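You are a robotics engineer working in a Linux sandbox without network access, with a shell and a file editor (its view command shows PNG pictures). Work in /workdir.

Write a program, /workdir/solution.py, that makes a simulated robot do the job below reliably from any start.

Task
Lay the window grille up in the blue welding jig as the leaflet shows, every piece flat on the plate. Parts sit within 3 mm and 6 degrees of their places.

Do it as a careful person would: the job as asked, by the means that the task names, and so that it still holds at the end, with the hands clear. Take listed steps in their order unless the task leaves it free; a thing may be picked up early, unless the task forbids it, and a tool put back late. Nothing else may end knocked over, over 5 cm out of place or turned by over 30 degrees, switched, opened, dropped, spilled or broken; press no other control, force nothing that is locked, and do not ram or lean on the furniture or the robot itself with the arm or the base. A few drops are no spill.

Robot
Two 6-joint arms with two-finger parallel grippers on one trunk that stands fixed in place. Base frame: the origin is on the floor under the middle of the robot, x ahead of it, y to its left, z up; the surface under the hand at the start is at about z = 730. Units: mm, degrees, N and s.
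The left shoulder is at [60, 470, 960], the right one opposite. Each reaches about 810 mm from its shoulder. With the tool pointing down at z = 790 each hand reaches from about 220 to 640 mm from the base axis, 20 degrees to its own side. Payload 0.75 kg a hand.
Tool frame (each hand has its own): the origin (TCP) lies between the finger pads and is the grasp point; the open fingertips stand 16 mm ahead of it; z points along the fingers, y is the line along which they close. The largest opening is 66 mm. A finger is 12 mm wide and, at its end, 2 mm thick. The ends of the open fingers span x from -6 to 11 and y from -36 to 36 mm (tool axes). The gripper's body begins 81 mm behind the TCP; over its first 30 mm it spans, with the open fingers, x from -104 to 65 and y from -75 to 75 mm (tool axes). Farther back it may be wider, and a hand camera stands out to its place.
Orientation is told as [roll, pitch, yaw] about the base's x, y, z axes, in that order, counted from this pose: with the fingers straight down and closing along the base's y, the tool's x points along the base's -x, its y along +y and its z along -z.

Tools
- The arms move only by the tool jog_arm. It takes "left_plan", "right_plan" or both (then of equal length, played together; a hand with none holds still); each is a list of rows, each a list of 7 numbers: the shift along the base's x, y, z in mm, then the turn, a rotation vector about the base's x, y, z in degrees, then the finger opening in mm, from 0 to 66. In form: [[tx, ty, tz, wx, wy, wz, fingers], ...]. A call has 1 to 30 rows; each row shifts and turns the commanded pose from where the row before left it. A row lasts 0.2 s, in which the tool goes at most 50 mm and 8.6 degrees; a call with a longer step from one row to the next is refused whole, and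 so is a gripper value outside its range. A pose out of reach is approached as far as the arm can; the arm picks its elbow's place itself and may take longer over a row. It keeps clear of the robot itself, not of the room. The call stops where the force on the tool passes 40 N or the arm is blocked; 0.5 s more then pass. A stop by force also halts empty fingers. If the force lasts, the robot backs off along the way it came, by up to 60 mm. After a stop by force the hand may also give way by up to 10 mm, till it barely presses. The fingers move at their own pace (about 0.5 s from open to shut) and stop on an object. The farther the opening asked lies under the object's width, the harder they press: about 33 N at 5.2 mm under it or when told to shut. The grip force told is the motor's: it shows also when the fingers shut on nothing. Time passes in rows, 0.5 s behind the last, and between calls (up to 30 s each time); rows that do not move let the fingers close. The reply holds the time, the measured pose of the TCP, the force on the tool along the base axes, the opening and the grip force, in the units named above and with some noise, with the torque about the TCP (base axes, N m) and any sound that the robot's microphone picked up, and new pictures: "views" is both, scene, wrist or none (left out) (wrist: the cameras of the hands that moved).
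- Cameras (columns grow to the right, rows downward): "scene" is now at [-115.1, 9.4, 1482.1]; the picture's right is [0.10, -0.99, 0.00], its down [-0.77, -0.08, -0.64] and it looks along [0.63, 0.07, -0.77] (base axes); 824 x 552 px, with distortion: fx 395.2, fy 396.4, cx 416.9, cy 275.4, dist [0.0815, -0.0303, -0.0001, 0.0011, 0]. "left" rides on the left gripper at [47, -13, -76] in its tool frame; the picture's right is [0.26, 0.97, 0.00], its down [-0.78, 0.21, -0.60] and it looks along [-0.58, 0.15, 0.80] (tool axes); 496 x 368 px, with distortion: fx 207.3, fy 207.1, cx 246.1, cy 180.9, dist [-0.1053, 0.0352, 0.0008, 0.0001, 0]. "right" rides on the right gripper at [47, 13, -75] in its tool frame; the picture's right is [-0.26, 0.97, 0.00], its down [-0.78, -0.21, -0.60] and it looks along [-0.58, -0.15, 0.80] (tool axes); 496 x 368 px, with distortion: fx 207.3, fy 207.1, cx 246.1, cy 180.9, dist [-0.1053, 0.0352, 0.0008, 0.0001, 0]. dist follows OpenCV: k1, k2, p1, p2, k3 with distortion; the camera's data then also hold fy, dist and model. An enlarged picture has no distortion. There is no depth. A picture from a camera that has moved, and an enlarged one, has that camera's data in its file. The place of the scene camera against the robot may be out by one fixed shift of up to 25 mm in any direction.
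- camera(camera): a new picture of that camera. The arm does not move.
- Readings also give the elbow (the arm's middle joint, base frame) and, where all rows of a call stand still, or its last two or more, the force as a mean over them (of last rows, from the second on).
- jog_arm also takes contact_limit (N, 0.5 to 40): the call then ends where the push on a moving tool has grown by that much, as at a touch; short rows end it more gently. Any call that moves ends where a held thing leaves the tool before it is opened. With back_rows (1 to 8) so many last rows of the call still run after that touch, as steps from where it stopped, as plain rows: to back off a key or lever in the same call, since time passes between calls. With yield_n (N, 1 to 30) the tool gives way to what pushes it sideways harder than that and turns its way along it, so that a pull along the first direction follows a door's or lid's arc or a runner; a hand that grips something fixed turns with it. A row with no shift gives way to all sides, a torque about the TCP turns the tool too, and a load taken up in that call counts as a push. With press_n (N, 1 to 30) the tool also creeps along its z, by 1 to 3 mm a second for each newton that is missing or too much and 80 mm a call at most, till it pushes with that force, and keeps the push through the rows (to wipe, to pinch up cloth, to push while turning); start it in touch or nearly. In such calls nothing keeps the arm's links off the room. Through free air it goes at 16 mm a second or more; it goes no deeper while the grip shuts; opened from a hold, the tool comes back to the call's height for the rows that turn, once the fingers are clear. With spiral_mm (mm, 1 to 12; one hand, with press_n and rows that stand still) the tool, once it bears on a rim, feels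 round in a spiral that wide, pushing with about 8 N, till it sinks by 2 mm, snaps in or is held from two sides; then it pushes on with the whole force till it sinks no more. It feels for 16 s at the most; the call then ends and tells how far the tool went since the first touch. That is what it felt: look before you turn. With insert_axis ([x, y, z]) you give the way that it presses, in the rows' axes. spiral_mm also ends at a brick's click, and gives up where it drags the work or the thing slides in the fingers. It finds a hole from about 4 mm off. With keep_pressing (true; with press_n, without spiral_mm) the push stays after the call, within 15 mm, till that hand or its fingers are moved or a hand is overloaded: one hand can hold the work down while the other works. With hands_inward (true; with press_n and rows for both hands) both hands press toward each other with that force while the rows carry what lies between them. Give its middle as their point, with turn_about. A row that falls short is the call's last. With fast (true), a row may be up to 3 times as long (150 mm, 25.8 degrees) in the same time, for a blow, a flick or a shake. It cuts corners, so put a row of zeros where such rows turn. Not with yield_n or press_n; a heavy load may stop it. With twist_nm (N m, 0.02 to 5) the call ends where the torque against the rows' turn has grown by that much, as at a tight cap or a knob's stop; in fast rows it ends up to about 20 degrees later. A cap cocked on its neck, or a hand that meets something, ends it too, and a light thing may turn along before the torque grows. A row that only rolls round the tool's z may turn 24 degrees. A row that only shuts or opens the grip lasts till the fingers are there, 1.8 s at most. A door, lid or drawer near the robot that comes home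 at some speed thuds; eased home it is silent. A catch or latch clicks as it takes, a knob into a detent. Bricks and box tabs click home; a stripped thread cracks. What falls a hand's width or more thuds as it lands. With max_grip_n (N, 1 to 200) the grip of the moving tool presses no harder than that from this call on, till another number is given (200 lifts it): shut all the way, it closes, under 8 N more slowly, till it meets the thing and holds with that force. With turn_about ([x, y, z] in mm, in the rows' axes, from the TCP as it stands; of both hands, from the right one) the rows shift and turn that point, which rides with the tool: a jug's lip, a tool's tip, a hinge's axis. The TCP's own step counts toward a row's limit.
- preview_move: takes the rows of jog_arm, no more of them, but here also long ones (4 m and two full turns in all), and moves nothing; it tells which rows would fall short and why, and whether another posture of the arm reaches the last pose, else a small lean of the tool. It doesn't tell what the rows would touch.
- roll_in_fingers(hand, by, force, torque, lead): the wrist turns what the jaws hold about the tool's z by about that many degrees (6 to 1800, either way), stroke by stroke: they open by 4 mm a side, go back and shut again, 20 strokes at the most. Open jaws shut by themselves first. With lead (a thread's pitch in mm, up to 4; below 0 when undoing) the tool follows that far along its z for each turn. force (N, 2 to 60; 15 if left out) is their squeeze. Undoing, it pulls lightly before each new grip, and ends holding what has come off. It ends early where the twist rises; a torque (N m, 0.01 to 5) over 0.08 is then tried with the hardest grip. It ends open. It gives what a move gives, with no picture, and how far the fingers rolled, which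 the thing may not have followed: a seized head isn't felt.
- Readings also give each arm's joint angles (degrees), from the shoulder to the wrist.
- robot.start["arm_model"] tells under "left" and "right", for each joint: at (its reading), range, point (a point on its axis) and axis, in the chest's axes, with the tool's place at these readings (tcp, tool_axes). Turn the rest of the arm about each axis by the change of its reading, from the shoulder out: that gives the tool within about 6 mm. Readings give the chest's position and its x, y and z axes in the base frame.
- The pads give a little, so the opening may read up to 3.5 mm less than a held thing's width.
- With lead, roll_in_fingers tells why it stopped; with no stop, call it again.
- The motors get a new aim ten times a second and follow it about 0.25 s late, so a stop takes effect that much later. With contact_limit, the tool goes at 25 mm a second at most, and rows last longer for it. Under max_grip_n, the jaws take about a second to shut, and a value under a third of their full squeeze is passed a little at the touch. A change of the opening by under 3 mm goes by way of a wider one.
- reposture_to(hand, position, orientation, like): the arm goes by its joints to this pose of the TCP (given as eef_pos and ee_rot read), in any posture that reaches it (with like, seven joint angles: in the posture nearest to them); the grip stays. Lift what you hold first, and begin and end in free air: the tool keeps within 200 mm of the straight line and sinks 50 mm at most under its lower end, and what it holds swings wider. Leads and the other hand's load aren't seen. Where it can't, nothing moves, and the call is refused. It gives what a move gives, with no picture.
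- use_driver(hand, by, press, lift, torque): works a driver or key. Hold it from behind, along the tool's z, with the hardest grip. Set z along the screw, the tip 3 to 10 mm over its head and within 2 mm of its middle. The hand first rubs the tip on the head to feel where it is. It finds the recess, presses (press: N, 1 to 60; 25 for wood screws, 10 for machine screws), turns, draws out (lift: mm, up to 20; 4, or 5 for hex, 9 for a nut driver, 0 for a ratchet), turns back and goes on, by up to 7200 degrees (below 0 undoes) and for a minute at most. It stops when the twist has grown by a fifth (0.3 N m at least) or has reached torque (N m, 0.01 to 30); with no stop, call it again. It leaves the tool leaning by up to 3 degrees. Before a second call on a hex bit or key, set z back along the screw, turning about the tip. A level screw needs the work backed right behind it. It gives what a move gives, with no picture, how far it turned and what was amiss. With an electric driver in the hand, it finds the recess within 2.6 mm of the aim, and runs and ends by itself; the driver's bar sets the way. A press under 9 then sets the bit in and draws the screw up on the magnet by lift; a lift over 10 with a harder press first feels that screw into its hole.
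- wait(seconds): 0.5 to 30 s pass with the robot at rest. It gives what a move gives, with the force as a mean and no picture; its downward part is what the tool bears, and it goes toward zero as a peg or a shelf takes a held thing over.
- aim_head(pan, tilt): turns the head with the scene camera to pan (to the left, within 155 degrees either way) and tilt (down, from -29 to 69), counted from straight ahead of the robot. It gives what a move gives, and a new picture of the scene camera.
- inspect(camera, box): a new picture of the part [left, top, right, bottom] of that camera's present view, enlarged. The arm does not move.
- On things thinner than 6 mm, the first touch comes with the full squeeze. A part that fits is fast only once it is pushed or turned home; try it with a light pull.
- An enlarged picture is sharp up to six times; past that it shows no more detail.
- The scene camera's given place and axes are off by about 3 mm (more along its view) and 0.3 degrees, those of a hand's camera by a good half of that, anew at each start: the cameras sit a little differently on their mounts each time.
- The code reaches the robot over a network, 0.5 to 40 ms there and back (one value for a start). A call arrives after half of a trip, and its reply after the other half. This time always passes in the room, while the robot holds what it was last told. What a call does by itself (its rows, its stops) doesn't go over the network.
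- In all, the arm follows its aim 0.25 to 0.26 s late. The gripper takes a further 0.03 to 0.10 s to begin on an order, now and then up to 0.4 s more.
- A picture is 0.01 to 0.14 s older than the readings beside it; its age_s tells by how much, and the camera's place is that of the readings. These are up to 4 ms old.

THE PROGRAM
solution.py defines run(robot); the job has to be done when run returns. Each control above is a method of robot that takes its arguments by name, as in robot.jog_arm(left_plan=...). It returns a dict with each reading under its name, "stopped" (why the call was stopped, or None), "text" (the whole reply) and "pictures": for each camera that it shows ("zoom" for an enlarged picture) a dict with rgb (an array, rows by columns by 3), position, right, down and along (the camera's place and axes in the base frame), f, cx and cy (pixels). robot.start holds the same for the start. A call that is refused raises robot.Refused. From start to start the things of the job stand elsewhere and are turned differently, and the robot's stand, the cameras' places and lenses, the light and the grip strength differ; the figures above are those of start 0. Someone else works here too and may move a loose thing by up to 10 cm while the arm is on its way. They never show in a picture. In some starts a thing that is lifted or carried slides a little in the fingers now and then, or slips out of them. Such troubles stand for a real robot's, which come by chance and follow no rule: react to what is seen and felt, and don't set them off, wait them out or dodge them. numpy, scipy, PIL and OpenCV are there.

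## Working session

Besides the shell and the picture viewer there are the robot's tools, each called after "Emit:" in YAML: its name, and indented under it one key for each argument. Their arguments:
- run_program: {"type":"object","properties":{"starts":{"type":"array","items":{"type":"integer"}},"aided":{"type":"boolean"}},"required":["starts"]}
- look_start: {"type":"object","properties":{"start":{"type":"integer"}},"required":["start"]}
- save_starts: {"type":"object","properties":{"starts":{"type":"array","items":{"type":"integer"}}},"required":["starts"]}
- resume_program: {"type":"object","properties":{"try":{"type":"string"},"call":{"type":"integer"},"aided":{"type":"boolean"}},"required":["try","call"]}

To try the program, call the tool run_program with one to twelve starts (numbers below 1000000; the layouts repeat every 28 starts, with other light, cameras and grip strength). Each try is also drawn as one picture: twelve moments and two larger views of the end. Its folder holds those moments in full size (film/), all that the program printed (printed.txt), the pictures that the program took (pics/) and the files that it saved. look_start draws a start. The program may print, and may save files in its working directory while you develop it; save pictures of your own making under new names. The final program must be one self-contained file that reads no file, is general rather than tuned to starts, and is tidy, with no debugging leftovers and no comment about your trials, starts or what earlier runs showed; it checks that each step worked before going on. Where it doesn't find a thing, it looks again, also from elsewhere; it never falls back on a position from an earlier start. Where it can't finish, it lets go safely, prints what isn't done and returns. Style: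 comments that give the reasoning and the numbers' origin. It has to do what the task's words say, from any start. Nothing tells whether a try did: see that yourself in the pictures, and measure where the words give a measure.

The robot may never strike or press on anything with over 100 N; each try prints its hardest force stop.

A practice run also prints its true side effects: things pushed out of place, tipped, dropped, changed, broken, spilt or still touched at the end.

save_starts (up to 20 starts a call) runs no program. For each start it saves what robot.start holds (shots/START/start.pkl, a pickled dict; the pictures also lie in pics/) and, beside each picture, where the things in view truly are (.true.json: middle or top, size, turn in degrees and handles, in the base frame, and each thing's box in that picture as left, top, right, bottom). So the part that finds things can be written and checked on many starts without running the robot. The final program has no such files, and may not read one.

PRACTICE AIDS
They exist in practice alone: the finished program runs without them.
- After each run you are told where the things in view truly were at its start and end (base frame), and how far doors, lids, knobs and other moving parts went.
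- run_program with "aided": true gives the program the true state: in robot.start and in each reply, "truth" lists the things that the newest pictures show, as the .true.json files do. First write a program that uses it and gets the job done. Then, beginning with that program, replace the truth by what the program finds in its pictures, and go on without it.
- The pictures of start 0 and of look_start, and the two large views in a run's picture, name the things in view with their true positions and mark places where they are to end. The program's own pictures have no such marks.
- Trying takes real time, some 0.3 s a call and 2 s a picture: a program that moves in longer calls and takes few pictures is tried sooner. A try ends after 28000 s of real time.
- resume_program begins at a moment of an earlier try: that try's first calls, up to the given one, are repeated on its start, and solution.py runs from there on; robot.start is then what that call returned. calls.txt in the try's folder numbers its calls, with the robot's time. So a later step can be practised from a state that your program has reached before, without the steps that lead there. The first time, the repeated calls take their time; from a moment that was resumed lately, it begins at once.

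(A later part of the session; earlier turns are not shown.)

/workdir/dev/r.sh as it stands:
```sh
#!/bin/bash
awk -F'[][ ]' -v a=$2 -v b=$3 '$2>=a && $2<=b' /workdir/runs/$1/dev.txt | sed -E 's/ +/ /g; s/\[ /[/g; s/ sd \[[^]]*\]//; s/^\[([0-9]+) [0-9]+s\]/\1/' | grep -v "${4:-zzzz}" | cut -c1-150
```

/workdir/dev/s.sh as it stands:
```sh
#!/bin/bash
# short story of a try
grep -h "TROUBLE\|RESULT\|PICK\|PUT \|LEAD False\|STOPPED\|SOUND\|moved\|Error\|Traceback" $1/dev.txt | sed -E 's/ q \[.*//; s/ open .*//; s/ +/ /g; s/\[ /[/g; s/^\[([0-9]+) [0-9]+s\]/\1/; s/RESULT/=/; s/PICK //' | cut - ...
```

Emit:
run_program:
  starts: [94,95,96,98,102]

```text
start 94: the program ran to its end; ended at 1383 s after 895 calls; force stops 0; side effects: none; picture: runs/028_start94/film.png
truly, at the start (base frame, mm): welding jig middle [578.0, -40.0, 754.0], turned -90.0 degrees; long mitred tube middle [727.0, 323.0, 752.0], turned -75.0 degrees; long mitred tube middle [347.0, 236.0, 740.0], turned 91.0 degrees; short mitred tube middle [568.0, 257.0, 752.0], turned -90.0 degrees; short mitred tube middle [413.0, 257.0, 752.0], turned -90.0 degrees; square-cut tube middle [620.0, 257.0, 752.0], turned -90.0 degrees; square-cut tube middle [493.0, 301.0, 752.0], turned -119.0 degrees; round hoop middle [335.0, -194.0, 740.0], turned 53.0 degrees; round hoop middle [535.0, -495.0, 746.0], turned 87.0 degrees; round hoop middle [541.0, -328.0, 752.0], turned 74.0 degrees; round hoop middle [626.0, -477.0, 750.0], turned 116.0 degrees; brass square middle [716.0, -256.0, 752.0], turned -3.0 degrees; brass square middle [723.0, -357.0, 752.0], turned -127.0 degrees; brass oval middle [405.0, -72.0, 752.0], turned 173.0 degrees; brass oval middle [351.0, -300.0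, 749.0], turned -125.0 degrees; white job board middle [563.0, -40.0, 736.0], turned -90.0 degrees
truly, at the end (base frame, mm): welding jig middle [574.0, -40.0, 754.0], turned -90.0 degrees; long mitred tube middle [663.0, -38.0, 764.0], turned -90.0 degrees; long mitred tube middle [485.0, -42.0, 764.0], turned 90.0 degrees; short mitred tube middle [572.0, 69.0, 764.0], turned 0.0 degrees; short mitred tube middle [577.0, -150.0, 764.0], turned -180.0 degrees; square-cut tube middle [575.0, -77.0, 764.0], turned -180.0 degrees; square-cut tube middle [575.0, -3.0, 764.0], turned -180.0 degrees; round hoop middle [523.0, -114.0, 764.0], turned 28.0 degrees; round hoop middle [627.0, -113.0, 764.0], turned 144.0 degrees; round hoop middle [520.0, 32.0, 764.0], turned 99.0 degrees; round hoop middle [627.0, 33.0, 764.0], turned -148.0 degrees; brass square middle [575.0, -113.0, 764.0], turned -46.0 degrees; brass square middle [573.0, 33.0, 764.0], turned -45.0 degrees; brass oval middle [534.0, -41.0, 764.0], turned -90.0 degrees; brass oval middle [613.0, -40.0, 764.0], turned 89.0 degrees; cloth middle [402.0, -611.0, 741.0], its own corners [[429.0, -651.0, 731.0], [463.0, -552.0, 731.0], [326.0, -530.0, 731.0], [337.0, -671.0, 733.0]], 54% lying open
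Trouble: the short mitred tube does not go into its place
Trouble: the square-cut tube does not show in the hand
The grille is laid up.
calls 895 time 1381 real 1738

start 95: the program ran to its end; ended at 1353 s after 879 calls; force stops 0; side effects: none; picture: runs/028_start95/film.png
truly, at the start (base frame, mm): welding jig middle [578.0, 10.0, 754.0], turned -90.0 degrees; long mitred tube middle [728.0, 370.0, 752.0], turned -108.0 degrees; long mitred tube middle [463.0, 307.0, 752.0], turned -90.0 degrees; short mitred tube middle [568.0, 307.0, 752.0], turned -90.0 degrees; short mitred tube middle [349.0, 259.0, 750.0], turned -50.0 degrees; square-cut tube middle [636.0, 303.0, 752.0], turned 101.0 degrees; square-cut tube middle [515.0, 307.0, 752.0], turned -90.0 degrees; round hoop middle [605.0, -237.0, 752.0], turned -22.0 degrees; round hoop middle [418.0, -263.0, 752.0], turned 66.0 degrees; round hoop middle [699.0, -258.0, 752.0], turned 91.0 degrees; round hoop middle [575.0, -329.0, 752.0], turned 139.0 degrees; brass square middle [394.0, -22.0, 752.0], turned -14.0 degrees; brass square middle [327.0, -234.0, 740.0], turned -50.0 degrees; brass oval middle [348.0, -147.0, 749.0], turned 94.0 degrees; brass oval middle [447.0, -370.0, 752.0], turned -12.0 degrees; white job board middle [563.0, 10.0, 736.0], turned -90.0 degrees
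truly, at the end (base frame, mm): welding jig middle [575.0, 11.0, 754.0], turned -90.0 degrees; long mitred tube middle [664.0, 10.0, 764.0], turned -90.0 degrees; long mitred tube middle [486.0, 12.0, 764.0], turned 90.0 degrees; short mitred tube middle [576.0, 120.0, 764.0], turned 0.0 degrees; short mitred tube middle [574.0, -99.0, 764.0], turned 180.0 degrees; square-cut tube middle [575.0, 47.0, 764.0], turned 180.0 degrees; square-cut tube middle [575.0, -26.0, 764.0], turned 180.0 degrees; round hoop middle [524.0, 83.0, 764.0], turned 16.0 degrees; round hoop middle [522.0, -62.0, 764.0], turned 64.0 degrees; round hoop middle [628.0, 83.0, 764.0], turned 139.0 degrees; round hoop middle [628.0, -63.0, 764.0], turned 172.0 degrees; brass square middle [576.0, 83.0, 764.0], turned -44.0 degrees; brass square middle [574.0, -62.0, 764.0], turned -42.0 degrees; brass oval middle [615.0, 11.0, 764.0], turned 90.0 degrees; brass oval middle [535.0, 11.0, 764.0], turned 90.0 degrees; cloth middle [402.0, -561.0, 741.0], its own corners [[429.0, -601.0, 731.0], [463.0, -502.0, 731.0], [326.0, -480.0, 731.0], [337.0, -621.0, 733.0]], 54% lying open
Trouble: the arm was stopped: out of reach
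Trouble: the arm was stopped: out of reach
Trouble: the arm was stopped: stopped in row 11 (left hand): the held thing left the tool; the commanded pose is now the measured one
Trouble: the square-cut tube does not go into its place
Trouble: the arm was stopped: stopped in row 7 (right hand): the held thing left the tool; the commanded pose is now the measured one
The grille is laid up.
calls 879 time 1350 real 1791

start 96: the program ran to its end; ended at 1277 s after 807 calls; force stops 0; side effects: none; picture: runs/028_start96/film.png
truly, at the start (base frame, mm): welding jig middle [578.0, 10.0, 754.0], turned -90.0 degrees; long mitred tube middle [699.0, 401.0, 752.0], turned -96.0 degrees; long mitred tube middle [463.0, 307.0, 752.0], turned -90.0 degrees; short mitred tube middle [610.0, 353.0, 752.0], turned 92.0 degrees; short mitred tube middle [390.0, 326.0, 752.0], turned 107.0 degrees; square-cut tube middle [338.0, 146.0, 749.0], turned 33.0 degrees; square-cut tube middle [515.0, 307.0, 752.0], turned -90.0 degrees; round hoop middle [330.0, 46.0, 740.0], turned -148.0 degrees; round hoop middle [317.0, -165.0, 740.0], turned 44.0 degrees; round hoop middle [562.0, -186.0, 752.0], turned 20.0 degrees; round hoop middle [532.0, -425.0, 750.0], turned 7.0 degrees; brass square middle [670.0, -349.0, 752.0], turned 99.0 degrees; brass square middle [414.0, -52.0, 752.0], turned -24.0 degrees; brass oval middle [758.0, -292.0, 752.0], turned 134.0 degrees; brass oval middle [409.0, -336.0, 752.0], turned -150.0 degrees; cloth middle [402.0, -561.0, 741.0], its own corners [[429.0, -601.0, 731.0], [463.0, -502.0, 731.0], [326.0, -480.0, 731.0], [337.0, -621.0, 733.0]], 54% lying open
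truly, at the end (base frame, mm): welding jig middle [574.0, 11.0, 754.0], turned -90.0 degrees; long mitred tube middle [664.0, 11.0, 764.0], turned -90.0 degrees; long mitred tube middle [485.0, 10.0, 764.0], turned 90.0 degrees; short mitred tube middle [574.0, -99.0, 764.0], turned -180.0 degrees; short mitred tube middle [573.0, 120.0, 764.0], turned 0.0 degrees; square-cut tube middle [574.0, -26.0, 764.0], turned 0.0 degrees; square-cut tube middle [573.0, 47.0, 764.0], turned -180.0 degrees; round hoop middle [521.0, 83.0, 764.0], turned -158.0 degrees; round hoop middle [522.0, -62.0, 764.0], turned 41.0 degrees; round hoop middle [627.0, 84.0, 764.0], turned -18.0 degrees; round hoop middle [627.0, -63.0, 764.0], turned 70.0 degrees; brass square middle [572.0, 83.0, 764.0], turned 138.0 degrees; brass square middle [574.0, -62.0, 764.0], turned -46.0 degrees; brass oval middle [614.0, 11.0, 764.0], turned 90.0 degrees; brass oval middle [535.0, 11.0, 764.0], turned 90.0 degrees; cloth middle [402.0, -561.0, 741.0], its own corners [[429.0, -601.0, 731.0], [463.0, -502.0, 731.0], [326.0, -480.0, 731.0], [337.0, -621.0, 733.0]], 54% lying open
Trouble: the arm was stopped: stopped in row 7 (left hand): the held thing left the tool; the commanded pose is now the measured one
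Trouble: the arm was stopped: stopped in row 7 (right hand): the held thing left the tool; the commanded pose is now the measured one
The grille is laid up.
calls 807 time 1276 real 1643

start 98: the program ran to its end; ended at 1206 s after 884 calls; force stops 0; side effects: none; picture: runs/028_start98/film.png
truly, at the start (base frame, mm): welding jig middle [577.0, 27.0, 754.0], turned -10.0 degrees; long mitred tube middle [716.0, 354.0, 752.0], turned 64.0 degrees; long mitred tube middle [463.0, 307.0, 752.0], turned -90.0 degrees; short mitred tube middle [568.0, 307.0, 752.0], turned -90.0 degrees; short mitred tube middle [347.0, 300.0, 749.0], turned -118.0 degrees; square-cut tube middle [620.0, 307.0, 752.0], turned -90.0 degrees; square-cut tube middle [515.0, 307.0, 752.0], turned -90.0 degrees; round hoop middle [731.0, -198.0, 752.0], turned -49.0 degrees; round hoop middle [580.0, -462.0, 740.0], turned 81.0 degrees; round hoop middle [439.0, -297.0, 752.0], turned -118.0 degrees; round hoop middle [404.0, -382.0, 752.0], turned 66.0 degrees; brass square middle [372.0, 23.0, 752.0], turned 119.0 degrees; brass square middle [738.0, -305.0, 752.0], turned -114.0 degrees; brass oval middle [319.0, -130.0, 740.0], turned 74.0 degrees; brass oval middle [543.0, -367.0, 752.0], turned -78.0 degrees; white job board middle [563.0, 10.0, 736.0], turned -90.0 degrees
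truly, at the end (base frame, mm): welding jig middle [573.0, 29.0, 754.0], turned -10.0 degrees; long mitred tube middle [558.0, -59.0, 764.0], turned 170.0 degrees; long mitred tube middle [588.0, 117.0, 764.0], turned -10.0 degrees; short mitred tube middle [465.0, 47.0, 764.0], turned 80.0 degrees; short mitred tube middle [681.0, 11.0, 764.0], turned -100.0 degrees; square-cut tube middle [609.0, 23.0, 764.0], turned -100.0 degrees; square-cut tube middle [538.0, 35.0, 764.0], turned -100.0 degrees; round hoop middle [652.0, 66.0, 764.0], turned -46.0 degrees; round hoop middle [511.0, 92.0, 764.0], turned 130.0 degrees; round hoop middle [491.0, -12.0, 764.0], turned -123.0 degrees; round hoop middle [636.0, -36.0, 764.0], turned -139.0 degrees; brass square middle [501.0, 41.0, 764.0], turned 37.0 degrees; brass square middle [644.0, 15.0, 764.0], turned -143.0 degrees; brass oval middle [457.0, -199.0, 752.0], turned 65.0 degrees; brass oval middle [543.0, -367.0, 752.0], turned -78.0 degrees; cloth middle [402.0, -561.0, 741.0], its own corners [[429.0, -601.0, 731.0], [463.0, -502.0, 731.0], [326.0, -480.0, 731.0], [337.0, -621.0, 733.0]], 54% lying open
Trouble: no hand can get at a round hoop
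Trouble: no hand can get at a round hoop
Trouble: no hand can get at a round hoop
Trouble: no hand can get at a round hoop
Trouble: no hand can get at a round hoop
Trouble: no hand can get at a round hoop
Trouble: no hand can get at a round hoop
Trouble: no hand can get at a round hoop
Trouble: no hand can get at a round hoop
Trouble: no hand can get at a round hoop
Trouble: no hand can get at a round hoop
Trouble: no hand can get at a round hoop
Trouble: no hand can get at a round hoop
Trouble: no hand can get at a round hoop
Trouble: no hand can get at a round hoop
Trouble: no hand can get at a round hoop
Trouble: no hand can get at a round hoop
Trouble: no hand can get at a round hoop
Trouble: no hand can get at a round hoop
Trouble: no hand can get at a round hoop
Trouble: no hand can get at a round hoop
Trouble: no hand can get at a round hoop
Trouble: no hand can get at a round hoop
Trouble: no hand can get at a round hoop
Not done: a round hoop is not in its place; a brass oval is not in its place; a brass oval is not in its place
calls 884 time 1204 real 1697

start 102: the program ran to its end; ended at 2195 s after 1304 calls; force stops 0; side effects: none; picture: runs/028_start102/film.png
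truly, at the start (base frame, mm): welding jig middle [578.0, 10.0, 754.0], turned -90.0 degrees; long mitred tube middle [714.0, 373.0, 752.0], turned -79.0 degrees; long mitred tube middle [463.0, 307.0, 752.0], turned -90.0 degrees; short mitred tube middle [421.0, 332.0, 752.0], turned -89.0 degrees; short mitred tube middle [403.0, 119.0, 752.0], turned -93.0 degrees; square-cut tube middle [629.0, 388.0, 752.0], turned -97.0 degrees; square-cut tube middle [328.0, 188.0, 740.0], turned -77.0 degrees; round hoop middle [510.0, -237.0, 752.0], turned 4.0 degrees; round hoop middle [514.0, -343.0, 752.0], turned -59.0 degrees; round hoop middle [356.0, -287.0, 750.0], turned -125.0 degrees; round hoop middle [760.0, -270.0, 752.0], turned 57.0 degrees; brass square middle [665.0, -385.0, 752.0], turned 86.0 degrees; brass square middle [354.0, -115.0, 749.0], turned -119.0 degrees; brass oval middle [322.0, -195.0, 740.0], turned -61.0 degrees; brass oval middle [609.0, -273.0, 752.0], turned 28.0 degrees; white job board middle [563.0, 10.0, 736.0], turned -90.0 degrees
truly, at the end (base frame, mm): welding jig middle [574.0, 10.0, 754.0], turned -90.0 degrees; long mitred tube middle [663.0, 10.0, 764.0], turned -90.0 degrees; long mitred tube middle [485.0, 11.0, 764.0], turned 90.0 degrees; short mitred tube middle [572.0, -100.0, 764.0], turned 180.0 degrees; short mitred tube middle [272.0, -59.0, 740.0], turned -92.0 degrees; square-cut tube middle [574.0, -27.0, 764.0], turned 0.0 degrees; square-cut tube middle [575.0, 47.0, 764.0], turned 180.0 degrees; round hoop middle [627.0, -63.0, 764.0], turned 14.0 degrees; round hoop middle [521.0, -63.0, 764.0], turned -56.0 degrees; round hoop middle [522.0, 83.0, 764.0], turned 117.0 degrees; round hoop middle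 [628.0, 83.0, 764.0], turned 79.0 degrees; brass square middle [574.0, 83.0, 764.0], turned 135.0 degrees; brass square middle [573.0, -63.0, 764.0], turned -134.0 degrees; brass oval middle [535.0, 10.0, 764.0], turned 89.0 degrees; brass oval middle [614.0, 10.0, 764.0], turned 90.0 degrees; cloth middle [402.0, -561.0, 741.0], its own corners [[429.0, -601.0, 731.0], [463.0, -502.0, 731.0], [326.0, -480.0, 731.0], [337.0, -621.0, 733.0]], 54% lying open
Not done: a short mitred tube is not in its place
calls 1304 time 2194 real 2602
```

```bash
cd /workdir; dev/s.sh runs/028_start98 130 | tail -42 | head -24; dev/s.sh runs/028_start102 130 | tail -75
```

```text
443 left BAR(616,317,771 y90 t0) roll 0 lean 10 w20
479 = BAR ok [0.7 0.0 -0.5] [-0.4 -0.5 -0.6]
479 left SQUARE(404,254,771 y-175 t0) roll 0 lean 5 w38
508 = SQUARE ok [1.4 2.5 1.2] [0.4 -1.3 0.2]
508 RAKE right SQUARE(733,-296,771 y68 t0) slant 39 pull [-82.9 -22.2] tip [3.6 -4.8 3.0]
530 right SQUARE(652,-317,771 y148 t0) roll 0 lean -20 w38
556 = SQUARE ok [1.8 1.8 0.1] [0.7 1.6 0.1]
556 right HOOP(433,-287,771 y-63 t0) roll 0 lean 5 w52
580 SNUG [2.2 0.0 0.2]
589 = HOOP ok [1.1 0.0 0.8] [1.0 0.4 0.2]
589 right HOOP(398,-372,771 y1 t0) roll 0 lean 10 w52
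618 = HOOP ok [0.7 0.0 0.2] [-0.1 0.7 0.2]
618 right HOOP(574,-453,759 y-72 t1) roll 0 lean 10 w52
644 = HOOP ok [1.1 0.0 0.0] [-0.8 0.8 -0.0]
644 right HOOP(726,-189,771 y136 t0) roll 0 lean -45 w52
669 SNUG [2.7 0.0 0.0]
678 = HOOP BAD [3.5 0.0 0.0] [1.6 3.1 -0.1]
678 TROUBLE no hand can get at a round hoop
689 TROUBLE no hand can get at a round hoop
696 TROUBLE no hand can get at a round hoop
703 TROUBLE no hand can get at a round hoop
710 TROUBLE no hand can get at a round hoop
717 TROUBLE no hand can get at a round hoop
724 TROUBLE no hand can get at a round hoop
248 left SHORT(524,335,771 y-91 t0) roll 0 lean 5 w20
284 = SHORT ok [0.9 0.1 -4.0] [0.9 -0.1 -5.4]
284 left SHORT(424,337,771 y-89 t0) roll 0 lean 5 w20
302 PUT SHORT(268,-29,758 y-90 t0)
311 right SHORT(270,-31,758 y-90 t0) roll 0 lean 10 w20
340 = SHORT ok [1.8 0.1 -0.1] [0.3 1.8 -0.2]
340 left BAR(330,301,759 y-90 t0) roll 0 lean -0 w20
375 = BAR ok [1.0 0.2 -0.8] [0.2 -1.0 -2.7]
375 left BAR(631,392,772 y82 t1) roll 0 lean -20 w20
404 = BAR ok [0.5 0.0 -0.2] [0.4 0.2 -0.2]
404 right SQUARE(435,-221,770 y120 t0) roll 0 lean 5 w38
427 = SQUARE ok [0.6 1.5 -0.2] [0.6 0.0 -1.6]
427 right SQUARE(668,-381,770 y-95 t0) roll 0 lean -25 w38
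458 = SQUARE ok [1.0 0.8 0.1] [-0.1 1.0 0.1]
458 right HOOP(517,-339,771 y-138 t0) roll 0 lean 5 w52
482 = HOOP ok [0.5 0.0 -0.1] [-0.5 -0.1 -0.1]
482 right HOOP(513,-233,770 y-175 t0) roll 0 lean 5 w52
510 = HOOP ok [0.9 0.0 0.1] [0.8 -0.4 0.1]
510 right HOOP(358,-283,769 y158 t26) roll 0 lean 15 w52
535 = HOOP ok [0.9 0.0 -0.0] [-0.5 -0.7 -0.1]
535 right HOOP(763,-267,770 y-66 t1) roll 0 lean -45 w52
565 = HOOP ok [0.4 0.0 -0.0] [-0.2 0.3 -0.1]
565 right OVAL(322,-190,762 y-151 t1) roll 0 lean 5 w52
590 = OVAL ok [0.8 0.7 0.3] [-0.5 -0.6 0.2]
590 right OVAL(612,-269,770 y117 t1) roll 0 lean 20 w52
613 = OVAL ok [0.0 0.3 0.4] [0.0 -0.0 0.3]
623 left SHORT(429,122,777 y-0 t1) roll 0 lean -5 w20
643 PUT SHORT(451,226,770 y-0 t0)
653 left SHORT(450,227,770 y0 t0) roll 0 lean 5 w20
667 PUT SHORT(268,-22,758 y-90 t0)
676 left SHORT(270,-22,758 y-90 t0) roll 0 lean 5 w20
696 PUT SHORT(268,125,758 y-90 t0)
705 left SHORT(268,123,758 y-91 t0) roll 0 lean 5 w20
722 PUT SHORT(272,36,758 y-90 t0)
731 left SHORT(272,35,758 y-90 t0) roll 0 lean 5 w20
747 PUT SHORT(270,69,758 y-90 t0)
756 right SHORT(271,67,758 y-91 t0) roll 0 lean 5 w20
771 PUT SHORT(273,-19,758 y-90 t0)
781 left SHORT(273,-15,758 y-89 t0) roll 0 lean 5 w20
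799 PUT SHORT(273,57,758 y90 t0)
809 right SHORT(276,61,758 y90 t0) roll 0 lean -0 w20
827 PUT SHORT(273,-29,758 y90 t0)
836 left SHORT(273,-31,758 y91 t0) roll 0 lean 5 w20
854 PUT SHORT(260,11,758 y90 t0)
863 right SHORT(260,9,758 y90 t0) roll 0 lean 20 w20
878 PUT SHORT(264,-108,758 y90 t0)
888 right SHORT(264,-108,758 y90 t0) roll 0 lean 10 w20
905 PUT SHORT(264,-48,758 y-90 t0)
914 right SHORT(264,-48,758 y-91 t0) roll 0 lean 15 w20
935 PUT SHORT(264,-9,758 y90 t0)
944 right SHORT(263,-11,758 y90 t0) roll 0 lean 15 w20
964 PUT SHORT(263,25,758 y90 t0)
974 right SHORT(262,25,758 y91 t0) roll 0 lean 15 w20
990 PUT SHORT(270,-44,758 y-90 t0)
999 left SHORT(271,-44,758 y-92 t0) roll 0 lean 5 w20
1020 PUT SHORT(261,40,758 y90 t0)
1029 right SHORT(261,39,758 y90 t0) roll 0 lean 20 w20
1044 PUT SHORT(267,-11,758 y90 t0)
1054 left SHORT(266,-11,758 y90 t0) roll 0 lean 5 w20
1071 PUT SHORT(268,25,758 y90 t0)
1080 left SHORT(270,24,758 y91 t0) roll 0 lean 5 w20
1097 PUT SHORT(267,-34,758 y90 t0)
1106 left SHORT(267,-35,758 y90 t0) roll 0 lean 5 w20
1126 PUT SHORT(268,134,758 y90 t0)
1135 left SHORT(268,134,758 y91 t0) roll 0 lean 5 w20
1152 PUT SHORT(271,19,758 y90 t0)
1161 left SHORT(272,19,758 y90 t0) roll 0 lean 5 w20
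1180 PUT SHORT(265,-11,758 y90 t0)
1189 left SHORT(266,-11,758 y91 t0) roll 0 lean 5 w20
1208 PUT SHORT(270,58,758 y90 t0)
1217 left SHORT(269,56,758 y91 t0) roll 0 lean 5 w20
1234 PUT SHORT(265,34,758 y90 t0)
1243 left SHORT(266,35,758 y90 t0) roll 0 lean 5 w20
1259 PUT SHORT(271,-56,758 y-90 t0)
1293 moved [578.4 14.8 772.3 0.1 -0.0 90.0]
```

```bash
cd /workdir; dev/r.sh 028_start98 650 680 | cut -c1-190; dev/r.sh 028_start102 270 286 "slide\|travel" | cut -c1-190;  dev/r.sh 028_start102 610 630 "slide\|travel" | cut -c1-190
```

```text
650 slide 1 miss [-0.8 1.3 -1.5 0.2 0.2 0.2] F [-15.2 -7.9 3.4] w 65.5
651 slide 1 miss [0.3 0.1 1.1 -0.1 -0.3 0.1] F [-16.6 -6.3 4.2] w 65.5
652 slide 1 miss [-0.6 -1.0 -0.1 0.0 -0.2 -0.3] F [-14.5 -7.3 4.5] w 65.5
653 slide 1 miss [0.6 -0.4 -0.4 0.0 0.3 -0.1] F [0.5 -0.8 3.6] w 65.5
654 fingers 0 -> 50.6 grip 32.3
656 fit grasp s [82] seen 282 d [1.2 0.3 0.3 0.1 0.2 0.0] #114
656 tip in part [0.9 1.4 3.1] roll -0.1 lean -45.1
656 LAY right HOOP [-73.2 -53.0] side [0.7 -0.7] q [58.4 68.1 50.1 -55.8 35.9 65.1]
657 travel miss [3.1 0.7 2.7 0.3 -0.3 -0.2]
659 jig: hand s0.78 seen 810 arm-world [-0.7 0.0 -0.1 -0.0 -0.1 0.0] jig [409.9 14.3 -179.9]
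659 fit grasp s [79 0] seen 282 d [0.1 0.0 -0.0 -0.0 0.0 0.0] #115
659 tip in part [1.0 1.5 3.1] roll -0.2 lean -45.2
659 in hand: off [-0.8 3.4 25.8 8.9 8.1 0.1] top 43.5
660 slide 1 miss [0.4 0.4 -1.3 -0.4 -0.0 0.1] F [-5.3 -7.7 3.0] w 50.6
661 slide 1 miss [-1.5 -1.0 -0.0 -0.0 -0.1 0.1] F [-7.0 -12.2 2.9] w 50.6
662 slide 1 miss [-0.5 0.3 2.0 -0.1 0.0 -0.0] F [-1.3 -2.7 2.0] w 50.6
663 slide 3 miss [-0.2 0.7 0.1 0.6 0.3 -0.4] F [5.3 8.9 -6.5] w 50.6
665 jig: hand s0.81 seen 685 arm-world [-0.7 0.1 -0.2 -0.0 -0.1 0.0] jig [409.9 14.3 -179.9]
665 fit grasp s [82 0] seen 243 d [-1.0 -0.3 0.5 -0.3 0.4 0.0] #116
665 tip in part [0.3 0.7 2.6] roll -0.1 lean -45.6
665 in hand: off [0.2 1.3 0.1 1.0 -0.1 0.4] top 13.0
665 LEAD True
666 fingers 59.6 -> 59.6 grip 0.0
669 jig: hand s0.69 seen 998 arm-world [-0.7 0.1 -0.2 -0.0 -0.2 -0.0] jig [409.8 14.3 -179.9]
669 PICK SNUG [2.7 0.0 0.0]
670 fingers 4.0 -> 3.4 grip 0.0
671 slide 1 miss [0.1 -1.2 -1.7 -0.3 0.1 -0.2] F [-5.6 -10.2 4.3] w 3.4
672 slide 1 miss [-0.6 -2.6 -2.8 -0.4 0.4 -0.3] F [-3.4 -7.6 4.8] w 3.4
673 slide 1 miss [-3.7 3.9 -0.6 -0.2 0.1 0.8] F [-8.0 -14.9 6.5] w 2.9
674 slide 1 miss [1.7 -3.0 -0.2 -0.1 -0.0 -0.3] F [8.0 12.7 -5.3] w 3.3
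676 fingers 66.0 -> 65.7 grip 0.0
678 jig: hand s0.70 seen 975 arm-world [-1.2 -0.2 0.1 0.0 -0.2 -0.1] jig [409.8 14.3 -179.9]
678 fit laid s [74 0] seen 237 d [-1.6 -3.1 -0.1 0.0 -0.1 -0.0] #117
678 fit laid s [77 0] seen 240 d [-1.0 -3.0 -5.2 -0.0 -1.4 -0.0] #118
678 RESULT HOOP BAD [3.5 0.0 0.0] [1.6 3.1 -0.1]
678 checkpoint
678 TROUBLE no hand can get at a round hoop
678 fit last s [77 0] seen 240 d [-1.0 -3.0 -5.2 -0.0 -1.4 -0.0] #119
274 jig: hand s0.64 seen 160 arm-world [0.8 2.2 -0.1 0.0 -0.0 0.0] jig [428.4 11.8 90.0]
274 fit grasp s [79 76] seen 422 d [-0.2 0.1 0.6 0.3 -0.4 0.0] #31
274 tip in part [-2.4 -0.1 -3.6] roll -0.5 lean 4.5
274 in hand: off [-1.2 -1.5 3.9 -1.0 0.3 -0.1] top 6.5
277 jig: hand s0.56 seen 142 arm-world [1.3 1.9 0.6 0.0 -0.0 0.0] jig [428.3 11.7 90.0]
277 fit grasp s [76 71] seen 330 d [-0.0 -0.0 0.2 -0.3 -0.2 -0.0] #32
277 tip in part [-2.4 0.0 -3.8] roll -0.8 lean 4.3
277 in hand: off [-1.2 -0.3 -1.1 -1.0 0.3 -0.1] top 1.6
277 LEAD True
278 fingers 33.4 -> 33.1 grip 0.0
284 jig: hand s0.48 seen 672 arm-world [0.0 0.0 0.0 -0.0 -0.0 -0.0] jig [428.4 11.7 90.0]
284 fit laid s [29 64] seen 848 d [0.5 0.1 -0.1 -0.1 -0.1 -0.1] #33
284 fit laid s [45 66] seen 608 d [0.1 0.9 -10.4 -0.4 -0.9 -0.1] #34
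284 RESULT SHORT ok [0.9 0.1 -4.0] [0.9 -0.1 -5.4]
284 checkpoint
284 PICK left SHORT(424,337,771 y-89 t0) roll 0 lean 5 w20 open 35 tip [0.0 0.0 -3.0] q [-24.7 41.1 98.2 8.3 43.3 60.1]
610 fingers 59.8 -> 59.4 grip 0.1
613 jig: hand s0.64 seen 2872 arm-world [1.2 -0.4 0.7 -0.2 0.2 0.0] jig [428.4 11.4 90.0]
613 fit laid s [91 0] seen 392 d [0.0 0.0 0.3 0.0 0.0 0.3] #104
613 fit laid s [92 0] seen 517 d [0.1 0.1 -4.0 1.1 -0.8 -0.1] #105
613 RESULT OVAL ok [0.0 0.3 0.4] [0.0 -0.0 0.3]
623 survey jig [428.6 11.4 772.3 0.1 0.0 90.0] 14 empty 0
623 slots []
623 checkpoint
623 PICK left SHORT(429,122,777 y-0 t1) roll 0 lean -5 w20 open 28 tip [20.0 -0.0 2.0] q [-42.0 59.9 57.5 -1.6 65.7 140.3]
627 fit before grasp s [63] seen 368 d [0.1 0.9 4.0 -0.3 0.2 0.2] #106
```

View /workdir/runs/028_start102/f033.jpg

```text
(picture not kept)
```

View /workdir/runs/028_start98/f117.jpg

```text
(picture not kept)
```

```bash
cd /workdir; grep -H "RESULT" runs/02[2-8]_start*/dev.txt | wc -l; grep -H -B3 "RESULT.*BAD" runs/02[2-8]_start*/dev.txt | grep -v "^--" | sed 's/runs\///; s/\/dev.txt//; s/ sd \[[^]]*\]//; s/  */ /g; s/arm-world.*//' | cut -c1-130; echo; grep -h "jig: hand" runs/02[2-8]_start*/dev.txt | sed 's/.*hand s//' | awk '{b=int($1*20)/20; h[b]++} END {for(k in h) print k, h[k]}' | sort -n | tr '\n' ';'; echo; grep -H "RESULT" runs/02[2-8]_start*/dev.txt | sed 's/runs\///; s/\/dev.txt//; s/[][]/ /g' | awk '$NF<-1.2 || $NF>1.2' | cut -c1-110
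```

```text
377
023_start52-[441 932s] jig: hand s0.66 seen 1705 
023_start52-[441 932s] fit laid s [ 72 61] seen 550 d [-2.5 0.3 0.1 0.0 -0.2 -0.6] #63
023_start52-[441 932s] fit laid s [ 77 66] seen 642 d [-2.4 0.3 -4.4 0.2 -2.3 -0.8] #64
023_start52:[441 932s] RESULT SQUARE BAD [ 2.5 0.6 0.2] [ 0.3 2.5 0.1]
024_start63-[523 853s] jig: hand s0.67 seen 1272 
024_start63-[523 853s] fit laid s [ 73 67] seen 388 d [-2.6 -0.9 0.1 0.1 -0.2 -0.1] #89
024_start63-[523 853s] fit laid s [ 78 60] seen 442 d [-2.5 -1.0 -4.5 0.1 -1.2 -1.2] #90
024_start63:[523 853s] RESULT HOOP BAD [ 2.7 0.0 0.2] [-0.9 2.6 0.1]
024_start69-[187 344s] jig: hand s0.49 seen 660 
024_start69-[187 344s] fit laid s [ 50 46] seen 1168 d [-0.2 0.8 -0.0 0.4 0.0 0.1] #18
024_start69-[187 344s] fit laid s [ 51 69] seen 978 d [-1.5 0.5 -6.7 3.9 1.5 -0.3] #19
024_start69:[187 344s] RESULT LONG BAD [ 1.6 0.2 1.9] [-1.5 0.5 -1.7]
025_start60-[758 1163s] jig: hand s0.70 seen 1035 
025_start60-[758 1163s] fit laid s [ 75 42] seen 383 d [-3.3 0.4 -0.1 0.1 -0.2 0.1] #125
025_start60-[758 1163s] fit laid s [ 70 66] seen 382 d [-2.7 1.2 -5.6 0.8 -1.2 1.3] #126
025_start60:[758 1163s] RESULT HOOP BAD [ 3.4 0.0 -0.1] [ 0.4 3.3 -0.1]
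025_start61-[640 1066s] jig: hand s0.69 seen 1090 
025_start61-[640 1066s] fit laid s [ 76 51] seen 348 d [-2.8 0.7 -0.2 0.0 -0.2 -0.0] #99
025_start61-[640 1066s] fit laid s [ 73 78] seen 350 d [-2.0 1.3 -5.4 0.6 -2.1 0.9] #100
025_start61:[640 1066s] RESULT HOOP BAD [ 2.8 0.0 -0.1] [ 0.7 2.8 -0.2]
025_start75-[314 534s] jig: hand s0.62 seen 658 
025_start75-[314 534s] fit laid s [ 72 77] seen 888 d [-2.5 -0.6 -0.3 -0.1 0.0 -0.1] #39
025_start75-[314 534s] fit laid s [ 74 75] seen 650 d [-2.6 -0.6 -7.0 -0.8 -1.2 -0.1] #40
025_start75:[314 534s] RESULT SHORT BAD [ 2.6 0.1 -0.2] [-0.6 2.5 -0.3]
025_start75-[392 657s] travel miss [ 0.6 1.1 -0.8 0.4 0.3 0.2]
025_start75-[393 657s] jig: hand s0.66 seen 865 
025_start75-[393 657s] fit closer s [ 80 88] seen 1138 d [-0.1 -3.4 -5.6 0.0 0.9 -0.0] #53
025_start75:[393 657s] RESULT closer LONG BAD [ 3.4 0.0 -0.4]
025_start75-[595 936s] jig: hand s0.69 seen 1132 
025_start75-[595 936s] fit laid s [ 77 54] seen 397 d [-2.7 -1.0 0.0 0.1 -0.1 1.3] #96
025_start75-[595 936s] fit laid s [ 75 59] seen 401 d [-2.5 -1.0 -5.0 -0.2 -1.1 0.9] #97
025_start75:[595 936s] RESULT SQUARE BAD [ 2.8 1.3 0.0] [-1.0 2.7 -0.0]
025_start77-[448 802s] jig: hand s0.61 seen 860 
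025_start77-[448 802s] fit laid s [ 53 57] seen 818 d [-1.2 -0.6 0.2 -0.0 -0.1 -0.2] #63
025_start77-[448 802s] fit laid s [ 65 67] seen 790 d [-1.4 0.1 -3.2 4.7 -1.5 -0.2] #64
025_start77:[448 802s] RESULT BAR BAD [ 1.4 0.2 4.6] [ 0.1 1.4 1.8]
025_start77-[612 1050s] jig: hand s0.74 seen 1168 
025_start77-[612 1050s] fit laid s [ 77 45] seen 408 d [-2.7 -0.7 0.0 0.1 -0.2 1.4] #94
025_start77-[612 1050s] fit laid s [ 73 61] seen 416 d [-2.4 -0.8 -4.9 -0.4 -2.1 0.5] #95
025_start77:[612 1050s] RESULT SQUARE BAD [ 2.8 1.4 0.1] [-0.7 2.7 0.0]
025_start77-[727 1224s] jig: hand s0.55 seen 2018 
025_start77-[727 1224s] fit laid s [ 81 53] seen 493 d [ 3.1 -0.6 0.1 -0.1 0.0 0.1] #120
025_start77-[727 1224s] fit laid s [ 81 65] seen 533 d [ 3.2 -0.6 -5.0 -0.9 -2.9 2.0] #121
025_start77:[727 1224s] RESULT HOOP BAD [ 3.2 0.0 0.2] [-0.6 -3.1 0.1]
025_start77-[839 1390s] jig: hand s0.52 seen 2338 
025_start77-[839 1390s] fit laid s [ 64 50] seen 366 d [-2.3 -1.1 0.2 -0.0 -0.0 0.1] #141
025_start77-[839 1390s] fit laid s [ 70 51] seen 545 d [-2.4 -0.9 -3.0 0.4 -0.3 -3.8] #142
025_start77:[839 1390s] RESULT HOOP BAD [ 2.5 0.0 0.2] [-1.1 2.3 0.2]
026_start73-[484 829s] jig: hand s0.77 seen 1218 
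026_start73-[484 829s] fit laid s [ 75 42] seen 410 d [-2.4 -1.1 0.1 0.1 -0.1 1.1] #69
026_start73-[484 829s] fit laid s [ 72 57] seen 487 d [-2.7 -1.0 -4.6 1.9 0.3 1.8] #70
026_start73:[484 829s] RESULT SQUARE BAD [ 2.7 1.1 0.2] [-1.1 2.5 0.1]
026_start73-[650 1070s] jig: hand s0.63 seen 2175 
026_start73-[650 1070s] fit laid s [ 78 0] seen 392 d [-0.7 -0.4 -0.0 0.0 0.0 -2.7] #106
026_start73-[650 1070s] fit laid s [ 87 0] seen 579 d [ 0.5 -0.1 -3.2 0.2 0.3 -0.6] #107
026_start73:[650 1070s] RESULT OVAL BAD [ 0.5 0.6 2.1] [-0.1 -0.5 1.8]
027_start84-[553 937s] jig: hand s0.74 seen 1705 
027_start84-[553 937s] fit laid s [ 77 57] seen 498 d [-0.0 0.0 0.2 0.1 -0.1 0.4] #80
027_start84-[553 937s] fit laid s [ 80 68] seen 608 d [-0.3 0.1 -4.1 2.6 0.2 1.0] #81
027_start84:[553 937s] RESULT SQUARE BAD [ 0.4 1.0 2.1] [ 0.1 0.3 0.9]
027_start90-[506 859s] jig: hand s0.74 seen 778 
027_start90-[506 859s] fit laid s [ 59 56] seen 745 d [-0.4 0.4 0.1 0.0 -0.0 -0.2] #73
027_start90-[506 859s] fit laid s [ 64 71] seen 758 d [-1.5 0.0 -3.3 -2.3 -0.1 -0.0] #74
027_start90:[506 859s] RESULT BAR BAD [ 1.5 0.0 2.2] [ 0.0 1.5 1.7]
027_start90-[559 931s] jig: hand s0.76 seen 1652 
027_start90-[559 931s] fit laid s [ 61 58] seen 545 d [ 1.1 -0.8 0.1 0.1 -0.0 0.7] #85
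027_start90-[559 931s] fit laid s [ 69 62] seen 660 d [ 1.1 -0.5 -4.1 2.6 -1.0 0.6] #86
027_start90:[559 931s] RESULT SQUARE BAD [ 1.2 0.6 2.1] [-0.4 -1.1 0.9]
027_start92-[156 320s] jig: hand s0.57 seen 662 
027_start92-[156 320s] fit laid s [ 64 75] seen 1088 d [-3.1 -0.8 -0.3 -0.1 0.0 0.1] #12
027_start92-[156 320s] fit laid s [ 65 74] seen 1010 d [-3.3 -0.8 -5.7 -0.7 0.1 0.1] #13
027_start92:[156 320s] RESULT LONG BAD [ 3.2 0.1 -0.3] [ 3.1 0.8 -0.3]
028_start94-[644 990s] jig: hand s0.71 seen 938 
028_start94-[644 990s] fit laid s [ 71 0] seen 261 d [-2.6 0.3 -0.1 0.1 -0.0 -1.7] #109
028_start94-[644 990s] fit laid s [ 70 0] seen 261 d [-2.6 0.4 -5.1 0.6 0.1 -1.9] #110
028_start94:[644 990s] RESULT SQUARE BAD [ 2.7 1.7 -0.0] [ 0.4 2.6 -0.1]
028_start98-[171 325s] jig: hand s0.55 seen 628 
028_start98-[171 325s] fit laid s [ 57 74] seen 1158 d [-2.9 -0.3 -0.3 -0.2 -0.1 0.2] #16
028_start98-[171 325s] fit laid s [ 63 72] seen 1068 d [-3.2 -0.4 -5.8 -1.3 -0.1 0.2] #17
028_start98:[171 325s] RESULT LONG BAD [ 3.0 0.2 -0.2] [ 2.9 0.3 -0.3]
028_start98-[213 374s] jig: hand s0.61 seen 600 
028_start98-[213 374s] fit laid s [ 67 76] seen 1148 d [-3.3 0.0 -0.4 -0.2 -0.1 0.0] #26
028_start98-[213 374s] fit laid s [ 62 74] seen 915 d [-3.8 -0.0 -5.8 -1.2 -0.2 -0.0] #27
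028_start98:[213 374s] RESULT LONG BAD [ 3.3 0.0 -0.2] [ 3.3 -0.0 -0.4]
028_start98-[246 417s] jig: hand s0.56 seen 615 
028_start98-[246 417s] fit laid s [ 56 76] seen 1145 d [-2.9 -0.3 -0.3 -0.2 -0.0 0.2] #33
028_start98-[246 417s] fit laid s [ 44 74] seen 830 d [-3.2 -0.4 -6.2 -1.8 -0.3 0.1] #34
028_start98:[246 417s] RESULT LONG BAD [ 2.9 0.2 -0.2] [ 2.9 0.3 -0.3]
028_start98-[678 1027s] jig: hand s0.70 seen 975 
028_start98-[678 1027s] fit laid s [ 74 0] seen 237 d [-1.6 -3.1 -0.1 0.0 -0.1 -0.0] #117
028_start98-[678 1027s] fit laid s [ 77 0] seen 240 d [-1.0 -3.0 -5.2 -0.0 -1.4 -0.0] #118
028_start98:[678 1027s] RESULT HOOP BAD [ 3.5 0.0 0.0] [ 1.6 3.1 -0.1]

0.25 1;0.35 1;0.4 3;0.45 8;0.5 27;0.55 80;0.6 256;0.65 349;0.7 298;0.75 249;0.8 151;0.85 76;0.9 27;0.95 2;
023_start52: 354 788s  RESULT SHORT ok   0.2  0.2  0.7   -0.1  0.0 -1.6 
024_start61: 209 422s  RESULT LONG ok   1.5  0.2 -1.1   -0.1 -1.5 -2.1 
024_start61: 443 815s  RESULT SHORT ok   0.2  0.1 -0.3    0.1  0.1 -2.6 
024_start63: 159 320s  RESULT LONG ok   1.3  0.4 -0.3    0.4 -1.2 -1.5 
024_start63: 578 938s  RESULT HOOP ok   1.2  0.0  0.2    1.1  0.5 -1.3 
024_start65: 607 988s  RESULT SQUARE ok   1.8  1.6 -0.8   -0.6 -1.7 -2.3 
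024_start69: 187 344s  RESULT LONG BAD   1.6  0.2  1.9   -1.5  0.5 -1.7 
025_start60: 603 933s  RESULT SQUARE ok   1.8  0.2 -1.4    0.7 -1.6 -2.3 
025_start60: 792 1219s  RESULT closer HOOP ok   0.8  0.0  1.4 
025_start61: 478 826s  RESULT SQUARE ok   0.4  3.8  0.2    0.3  0.3 -1.4 
025_start71: 256 456s  RESULT SHORT ok   0.4  0.1 -0.7   -0.4 -0.0 -1.6 
025_start77: 448 802s  RESULT BAR BAD   1.4  0.2  4.6    0.1  1.4  1.8 
026_start58: 154 310s  RESULT LONG ok   1.2  0.2 -0.5    0.0 -1.2 -1.3 
026_start73: 650 1070s  RESULT OVAL BAD   0.5  0.6  2.1   -0.1 -0.5  1.8 
026_start78: 299 551s  RESULT SHORT ok   1.2  0.0 -0.6    0.3  1.2 -2.0 
027_start84: 579 971s  RESULT SQUARE ok   1.0  0.6 -0.5    0.3  1.0 -1.7 
027_start85: 525 902s  RESULT SQUARE ok   1.4  0.1 -0.1    0.2 -1.4 -1.4 
027_start87: 504 826s  RESULT SQUARE ok   0.9  1.6 -1.6    0.7 -0.6 -2.5 
027_start90: 506 859s  RESULT BAR BAD   1.5  0.0  2.2    0.0  1.5  1.7 
028_start102: 284 509s  RESULT SHORT ok   0.9  0.1 -4.0    0.9 -0.1 -5.4 
028_start102: 375 658s  RESULT BAR ok   1.0  0.2 -0.8    0.2 -1.0 -2.7 
028_start102: 427 737s  RESULT SQUARE ok   0.6  1.5 -0.2    0.6  0.0 -1.6 
028_start96: 329 563s  RESULT SHORT ok   1.2  0.3  0.6    0.2  1.2 -2.3 
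028_start96: 539 849s  RESULT SQUARE ok   0.2  0.4 -0.3    0.2  0.2 -1.6 
```

```bash
cd /workdir; dev/r.sh 028_start98 140 290 "slide\|travel\|checkpoint\|tip in\|fingers\|before" | cut -c1-150 | head -90
```

```text
143 jig: hand s0.70 seen 250 arm-world [0.3 1.4 0.3 0.0 -0.1 0.1] jig [410.3 12.2 -179.9]
143 fit grasp s [81 68] seen 642 d [4.4 0.2 -0.4 -0.0 -0.3 -0.1] #10
143 in hand: off [-1.9 -4.0 33.6 -0.2 0.1 -0.2] top 34.8
152 jig: hand s0.71 seen 150 arm-world [0.4 0.7 0.7 0.0 -0.0 0.0] jig [410.3 12.3 -179.9]
152 fit grasp s [83 72] seen 582 d [1.5 0.0 0.0 -0.0 -0.7 0.1] #11
152 in hand: off [1.9 1.3 1.4 0.6 0.9 -0.1] top 4.2
155 jig: hand s0.66 seen 158 arm-world [0.4 0.6 0.7 0.0 -0.0 0.0] jig [410.3 12.3 -179.9]
155 fit grasp s [83 73] seen 560 d [0.1 -0.0 -0.0 -0.1 0.0 -0.0] #12
155 in hand: off [1.6 1.3 0.5 0.7 0.9 -0.1] top 3.2
158 jig: hand s0.66 seen 152 arm-world [0.0 0.6 0.6 0.0 -0.0 0.0] jig [410.3 12.3 -179.9]
158 fit grasp s [83 76] seen 558 d [-0.3 0.0 0.0 0.0 -0.1 0.0] #13
158 in hand: off [1.4 1.3 0.5 0.7 1.0 -0.1] top 3.4
161 jig: hand s0.54 seen 155 arm-world [0.1 0.7 0.7 0.0 -0.0 0.0] jig [410.4 12.3 -179.9]
161 fit grasp s [83 77] seen 572 d [-0.1 -0.0 0.0 -0.0 -0.1 -0.0] #14
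161 in hand: off [1.0 1.3 0.4 0.8 0.9 -0.1] top 3.2
164 jig: hand s0.64 seen 155 arm-world [0.1 0.6 0.8 0.0 -0.0 0.0] jig [410.4 12.3 -179.9]
164 fit grasp s [82 77] seen 570 d [0.4 0.0 0.0 -0.0 -0.0 0.0] #15
164 in hand: off [0.4 1.3 0.3 0.8 0.9 -0.1] top 3.1
164 LEAD True
171 jig: hand s0.55 seen 628 arm-world [0.4 0.8 0.2 -0.0 -0.1 0.1] jig [410.3 12.2 -179.9]
171 fit laid s [57 74] seen 1158 d [-2.9 -0.3 -0.3 -0.2 -0.1 0.2] #16
171 fit laid s [63 72] seen 1068 d [-3.2 -0.4 -5.8 -1.3 -0.1 0.2] #17
171 RESULT LONG BAD [3.0 0.2 -0.2] [2.9 0.3 -0.3]
171 PICK left LONG(407,101,783 y0 t0) roll 0 lean 10 w20 open 35 tip [0.0 0.0 -3.0] q [-50.4 51.9 73.7 8.9 47.8 124.3]
183 fit grasp s [80] seen 385 d [-0.0 -0.0 -0.8 -0.9 -0.7 0.5] #19
183 LAY left LONG [0.0 -89.5] side [0.0 -1.0] q [-50.0 50.6 71.8 8.2 51.9 126.5]
186 jig: hand s0.73 seen 240 arm-world [0.5 0.6 0.1 -0.0 -0.1 0.0] jig [410.3 12.7 -179.9]
186 fit grasp s [74 73] seen 590 d [2.4 0.0 0.1 0.2 1.0 -0.0] #20
186 in hand: off [0.7 -2.7 35.3 -0.4 -1.2 -0.2] top 38.9
194 jig: hand s0.70 seen 168 arm-world [0.1 0.5 0.4 0.0 -0.0 0.0] jig [410.3 12.8 -179.9]
194 fit grasp s [86 74] seen 552 d [1.7 0.0 -0.3 -0.2 -0.9 -0.3] #21
194 in hand: off [-1.7 0.6 6.0 1.1 1.3 -0.4] top 9.6
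197 jig: hand s0.75 seen 165 arm-world [0.2 0.3 0.4 -0.0 -0.0 0.0] jig [410.3 12.7 -179.9]
197 fit grasp s [86 75] seen 562 d [0.6 0.0 -0.1 0.0 -0.3 0.0] #22
197 in hand: off [-1.9 1.3 5.0 0.9 1.6 -0.1] top 9.1
200 jig: hand s0.71 seen 165 arm-world [0.2 0.3 0.3 0.0 -0.0 0.0] jig [410.3 12.8 -179.9]
200 fit grasp s [83 76] seen 430 d [-0.7 -0.1 -0.1 0.1 0.5 -0.1] #23
200 in hand: off [2.3 1.3 -1.1 1.0 1.3 -0.2] top 2.4
203 jig: hand s0.74 seen 168 arm-world [0.2 0.3 0.4 0.0 -0.0 0.0] jig [410.3 12.8 -179.9]
203 fit grasp s [83 77] seen 420 d [-0.1 0.0 0.1 -0.2 -0.3 0.1] #24
203 in hand: off [2.2 1.3 -1.6 0.8 1.3 -0.2] top 2.0
206 jig: hand s0.74 seen 162 arm-world [0.2 0.1 0.3 0.0 -0.0 0.0] jig [410.3 12.8 -179.9]
206 fit grasp s [83 74] seen 425 d [0.2 -0.0 0.1 -0.0 -0.2 -0.0] #25
206 in hand: off [1.3 1.4 -1.7 0.8 1.6 -0.1] top 2.3
206 LEAD True
213 jig: hand s0.61 seen 600 arm-world [0.3 0.5 -0.1 0.2 -0.3 0.1] jig [410.3 12.7 -179.9]
213 fit laid s [67 76] seen 1148 d [-3.3 0.0 -0.4 -0.2 -0.1 0.0] #26
213 fit laid s [62 74] seen 915 d [-3.8 -0.0 -5.8 -1.2 -0.2 -0.0] #27
213 RESULT LONG BAD [3.3 0.0 -0.2] [3.3 -0.0 -0.4]
213 PICK left LONG(407,102,783 y0 t0) roll 0 lean -0 w20 open 35 tip [0.0 0.0 -3.0] q [-47.1 55.4 65.9 -1.4 58.0 134.3]
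225 fit grasp s [70] seen 408 d [-0.0 0.0 -0.3 -0.6 -0.5 0.4] #29
225 LAY left LONG [0.0 -89.5] side [0.0 -1.0] q [-46.8 54.6 64.0 -1.3 61.6 134.9]
228 jig: hand s0.70 seen 250 arm-world [0.0 0.5 -0.2 -0.0 -0.1 0.0] jig [409.9 14.6 -179.9]
228 fit grasp s [69 67] seen 695 d [3.9 0.0 -0.5 0.1 -0.7 0.1] #30
228 in hand: off [-1.7 -2.2 34.6 -0.5 0.4 -0.3] top 36.5
236 jig: hand s0.73 seen 175 arm-world [0.6 0.5 -0.5 0.0 -0.0 0.0] jig [410.0 14.6 -179.9]
236 fit grasp s [85 71] seen 652 d [0.8 0.0 0.2 -0.1 -0.5 -0.0] #31
236 in hand: off [2.3 1.2 5.0 0.8 0.7 -0.3] top 7.3
239 jig: hand s0.72 seen 178 arm-world [0.4 0.4 -0.1 0.0 -0.1 0.0] jig [410.0 14.6 -179.9]
239 fit grasp s [84 74] seen 620 d [0.4 -0.0 -0.1 0.1 0.0 -0.0] #32
239 in hand: off [0.9 1.5 0.6 0.6 0.7 -0.1] top 3.0
239 LEAD True
246 jig: hand s0.56 seen 615 arm-world [0.1 0.4 0.1 -0.0 -0.1 0.0] jig [410.0 14.5 -179.9]
246 fit laid s [56 76] seen 1145 d [-2.9 -0.3 -0.3 -0.2 -0.0 0.2] #33
246 fit laid s [44 74] seen 830 d [-3.2 -0.4 -6.2 -1.8 -0.3 0.1] #34
246 RESULT LONG BAD [2.9 0.2 -0.2] [2.9 0.3 -0.3]
246 PICK left LONG(407,104,783 y0 t0) roll 0 lean -10 w20 open 35 tip [0.0 0.0 -3.0] q [-49.5 52.2 72.6 8.7 48.3 -54.5]
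259 fit grasp s [75] seen 412 d [-0.5 0.2 -0.3 0.7 0.6 0.1] #36
259 LAY left LONG [0.0 -89.5] side [0.0 -1.0] q [-49.1 50.0 73.0 8.5 49.3 -53.6]
262 jig: hand s0.91 seen 352 arm-world [-0.1 -2.8 0.0 -0.1 0.1 -0.1] jig [410.0 14.4 -179.9]
262 fit grasp s [78 61] seen 750 d [-1.0 0.1 -0.5 0.5 -0.5 -0.0] #37
262 in hand: off [1.6 -2.9 36.0 -0.8 0.4 -0.3] top 38.0
272 jig: hand s0.80 seen 400 arm-world [-0.1 -2.6 -0.2 -0.0 0.1 -0.1] jig [410.0 14.4 -179.9]
272 fit grasp s [75 71] seen 718 d [-0.7 -0.4 1.3 -0.9 0.5 0.1] #38
272 in hand: off [1.0 1.8 2.8 1.0 -0.5 -0.0] top 4.8
275 jig: hand s0.84 seen 385 arm-world [-0.1 -2.6 -0.4 -0.0 0.1 -0.1] jig [410.0 14.4 -179.9]
275 fit grasp s [76 71] seen 708 d [-0.2 0.0 0.3 0.2 0.1 0.0] #39
275 in hand: off [0.5 1.9 0.9 0.8 -0.5 -0.0] top 2.8
275 LEAD True
281 jig: hand s0.73 seen 718 arm-world [-0.3 -2.3 0.3 -0.0 0.1 -0.1] jig [410.0 14.3 -179.9]
281 fit laid s [79 73] seen 1068 d [0.1 -0.3 -0.0 -0.0 0.0 -0.0] #40
281 fit laid s [80 73] seen 928 d [-0.0 -0.4 -5.2 -0.7 -0.1 -0.0] #41
281 RESULT LONG ok [0.3 0.0 -0.0] [-0.1 0.3 -0.0]
281 PICK left LONG(711,363,772 y63 t1) roll 20 lean 15 w20 open 38 tip [0.0 -0.9 -0.2] q [-13.3 73.6 35.5 12.3 47.3 94.7]
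290 fit grasp s [79] seen 368 d [0.9 -0.4 -0.1 0.7 2.8 -0.2] #43
290 PUTTING left roll 3
```

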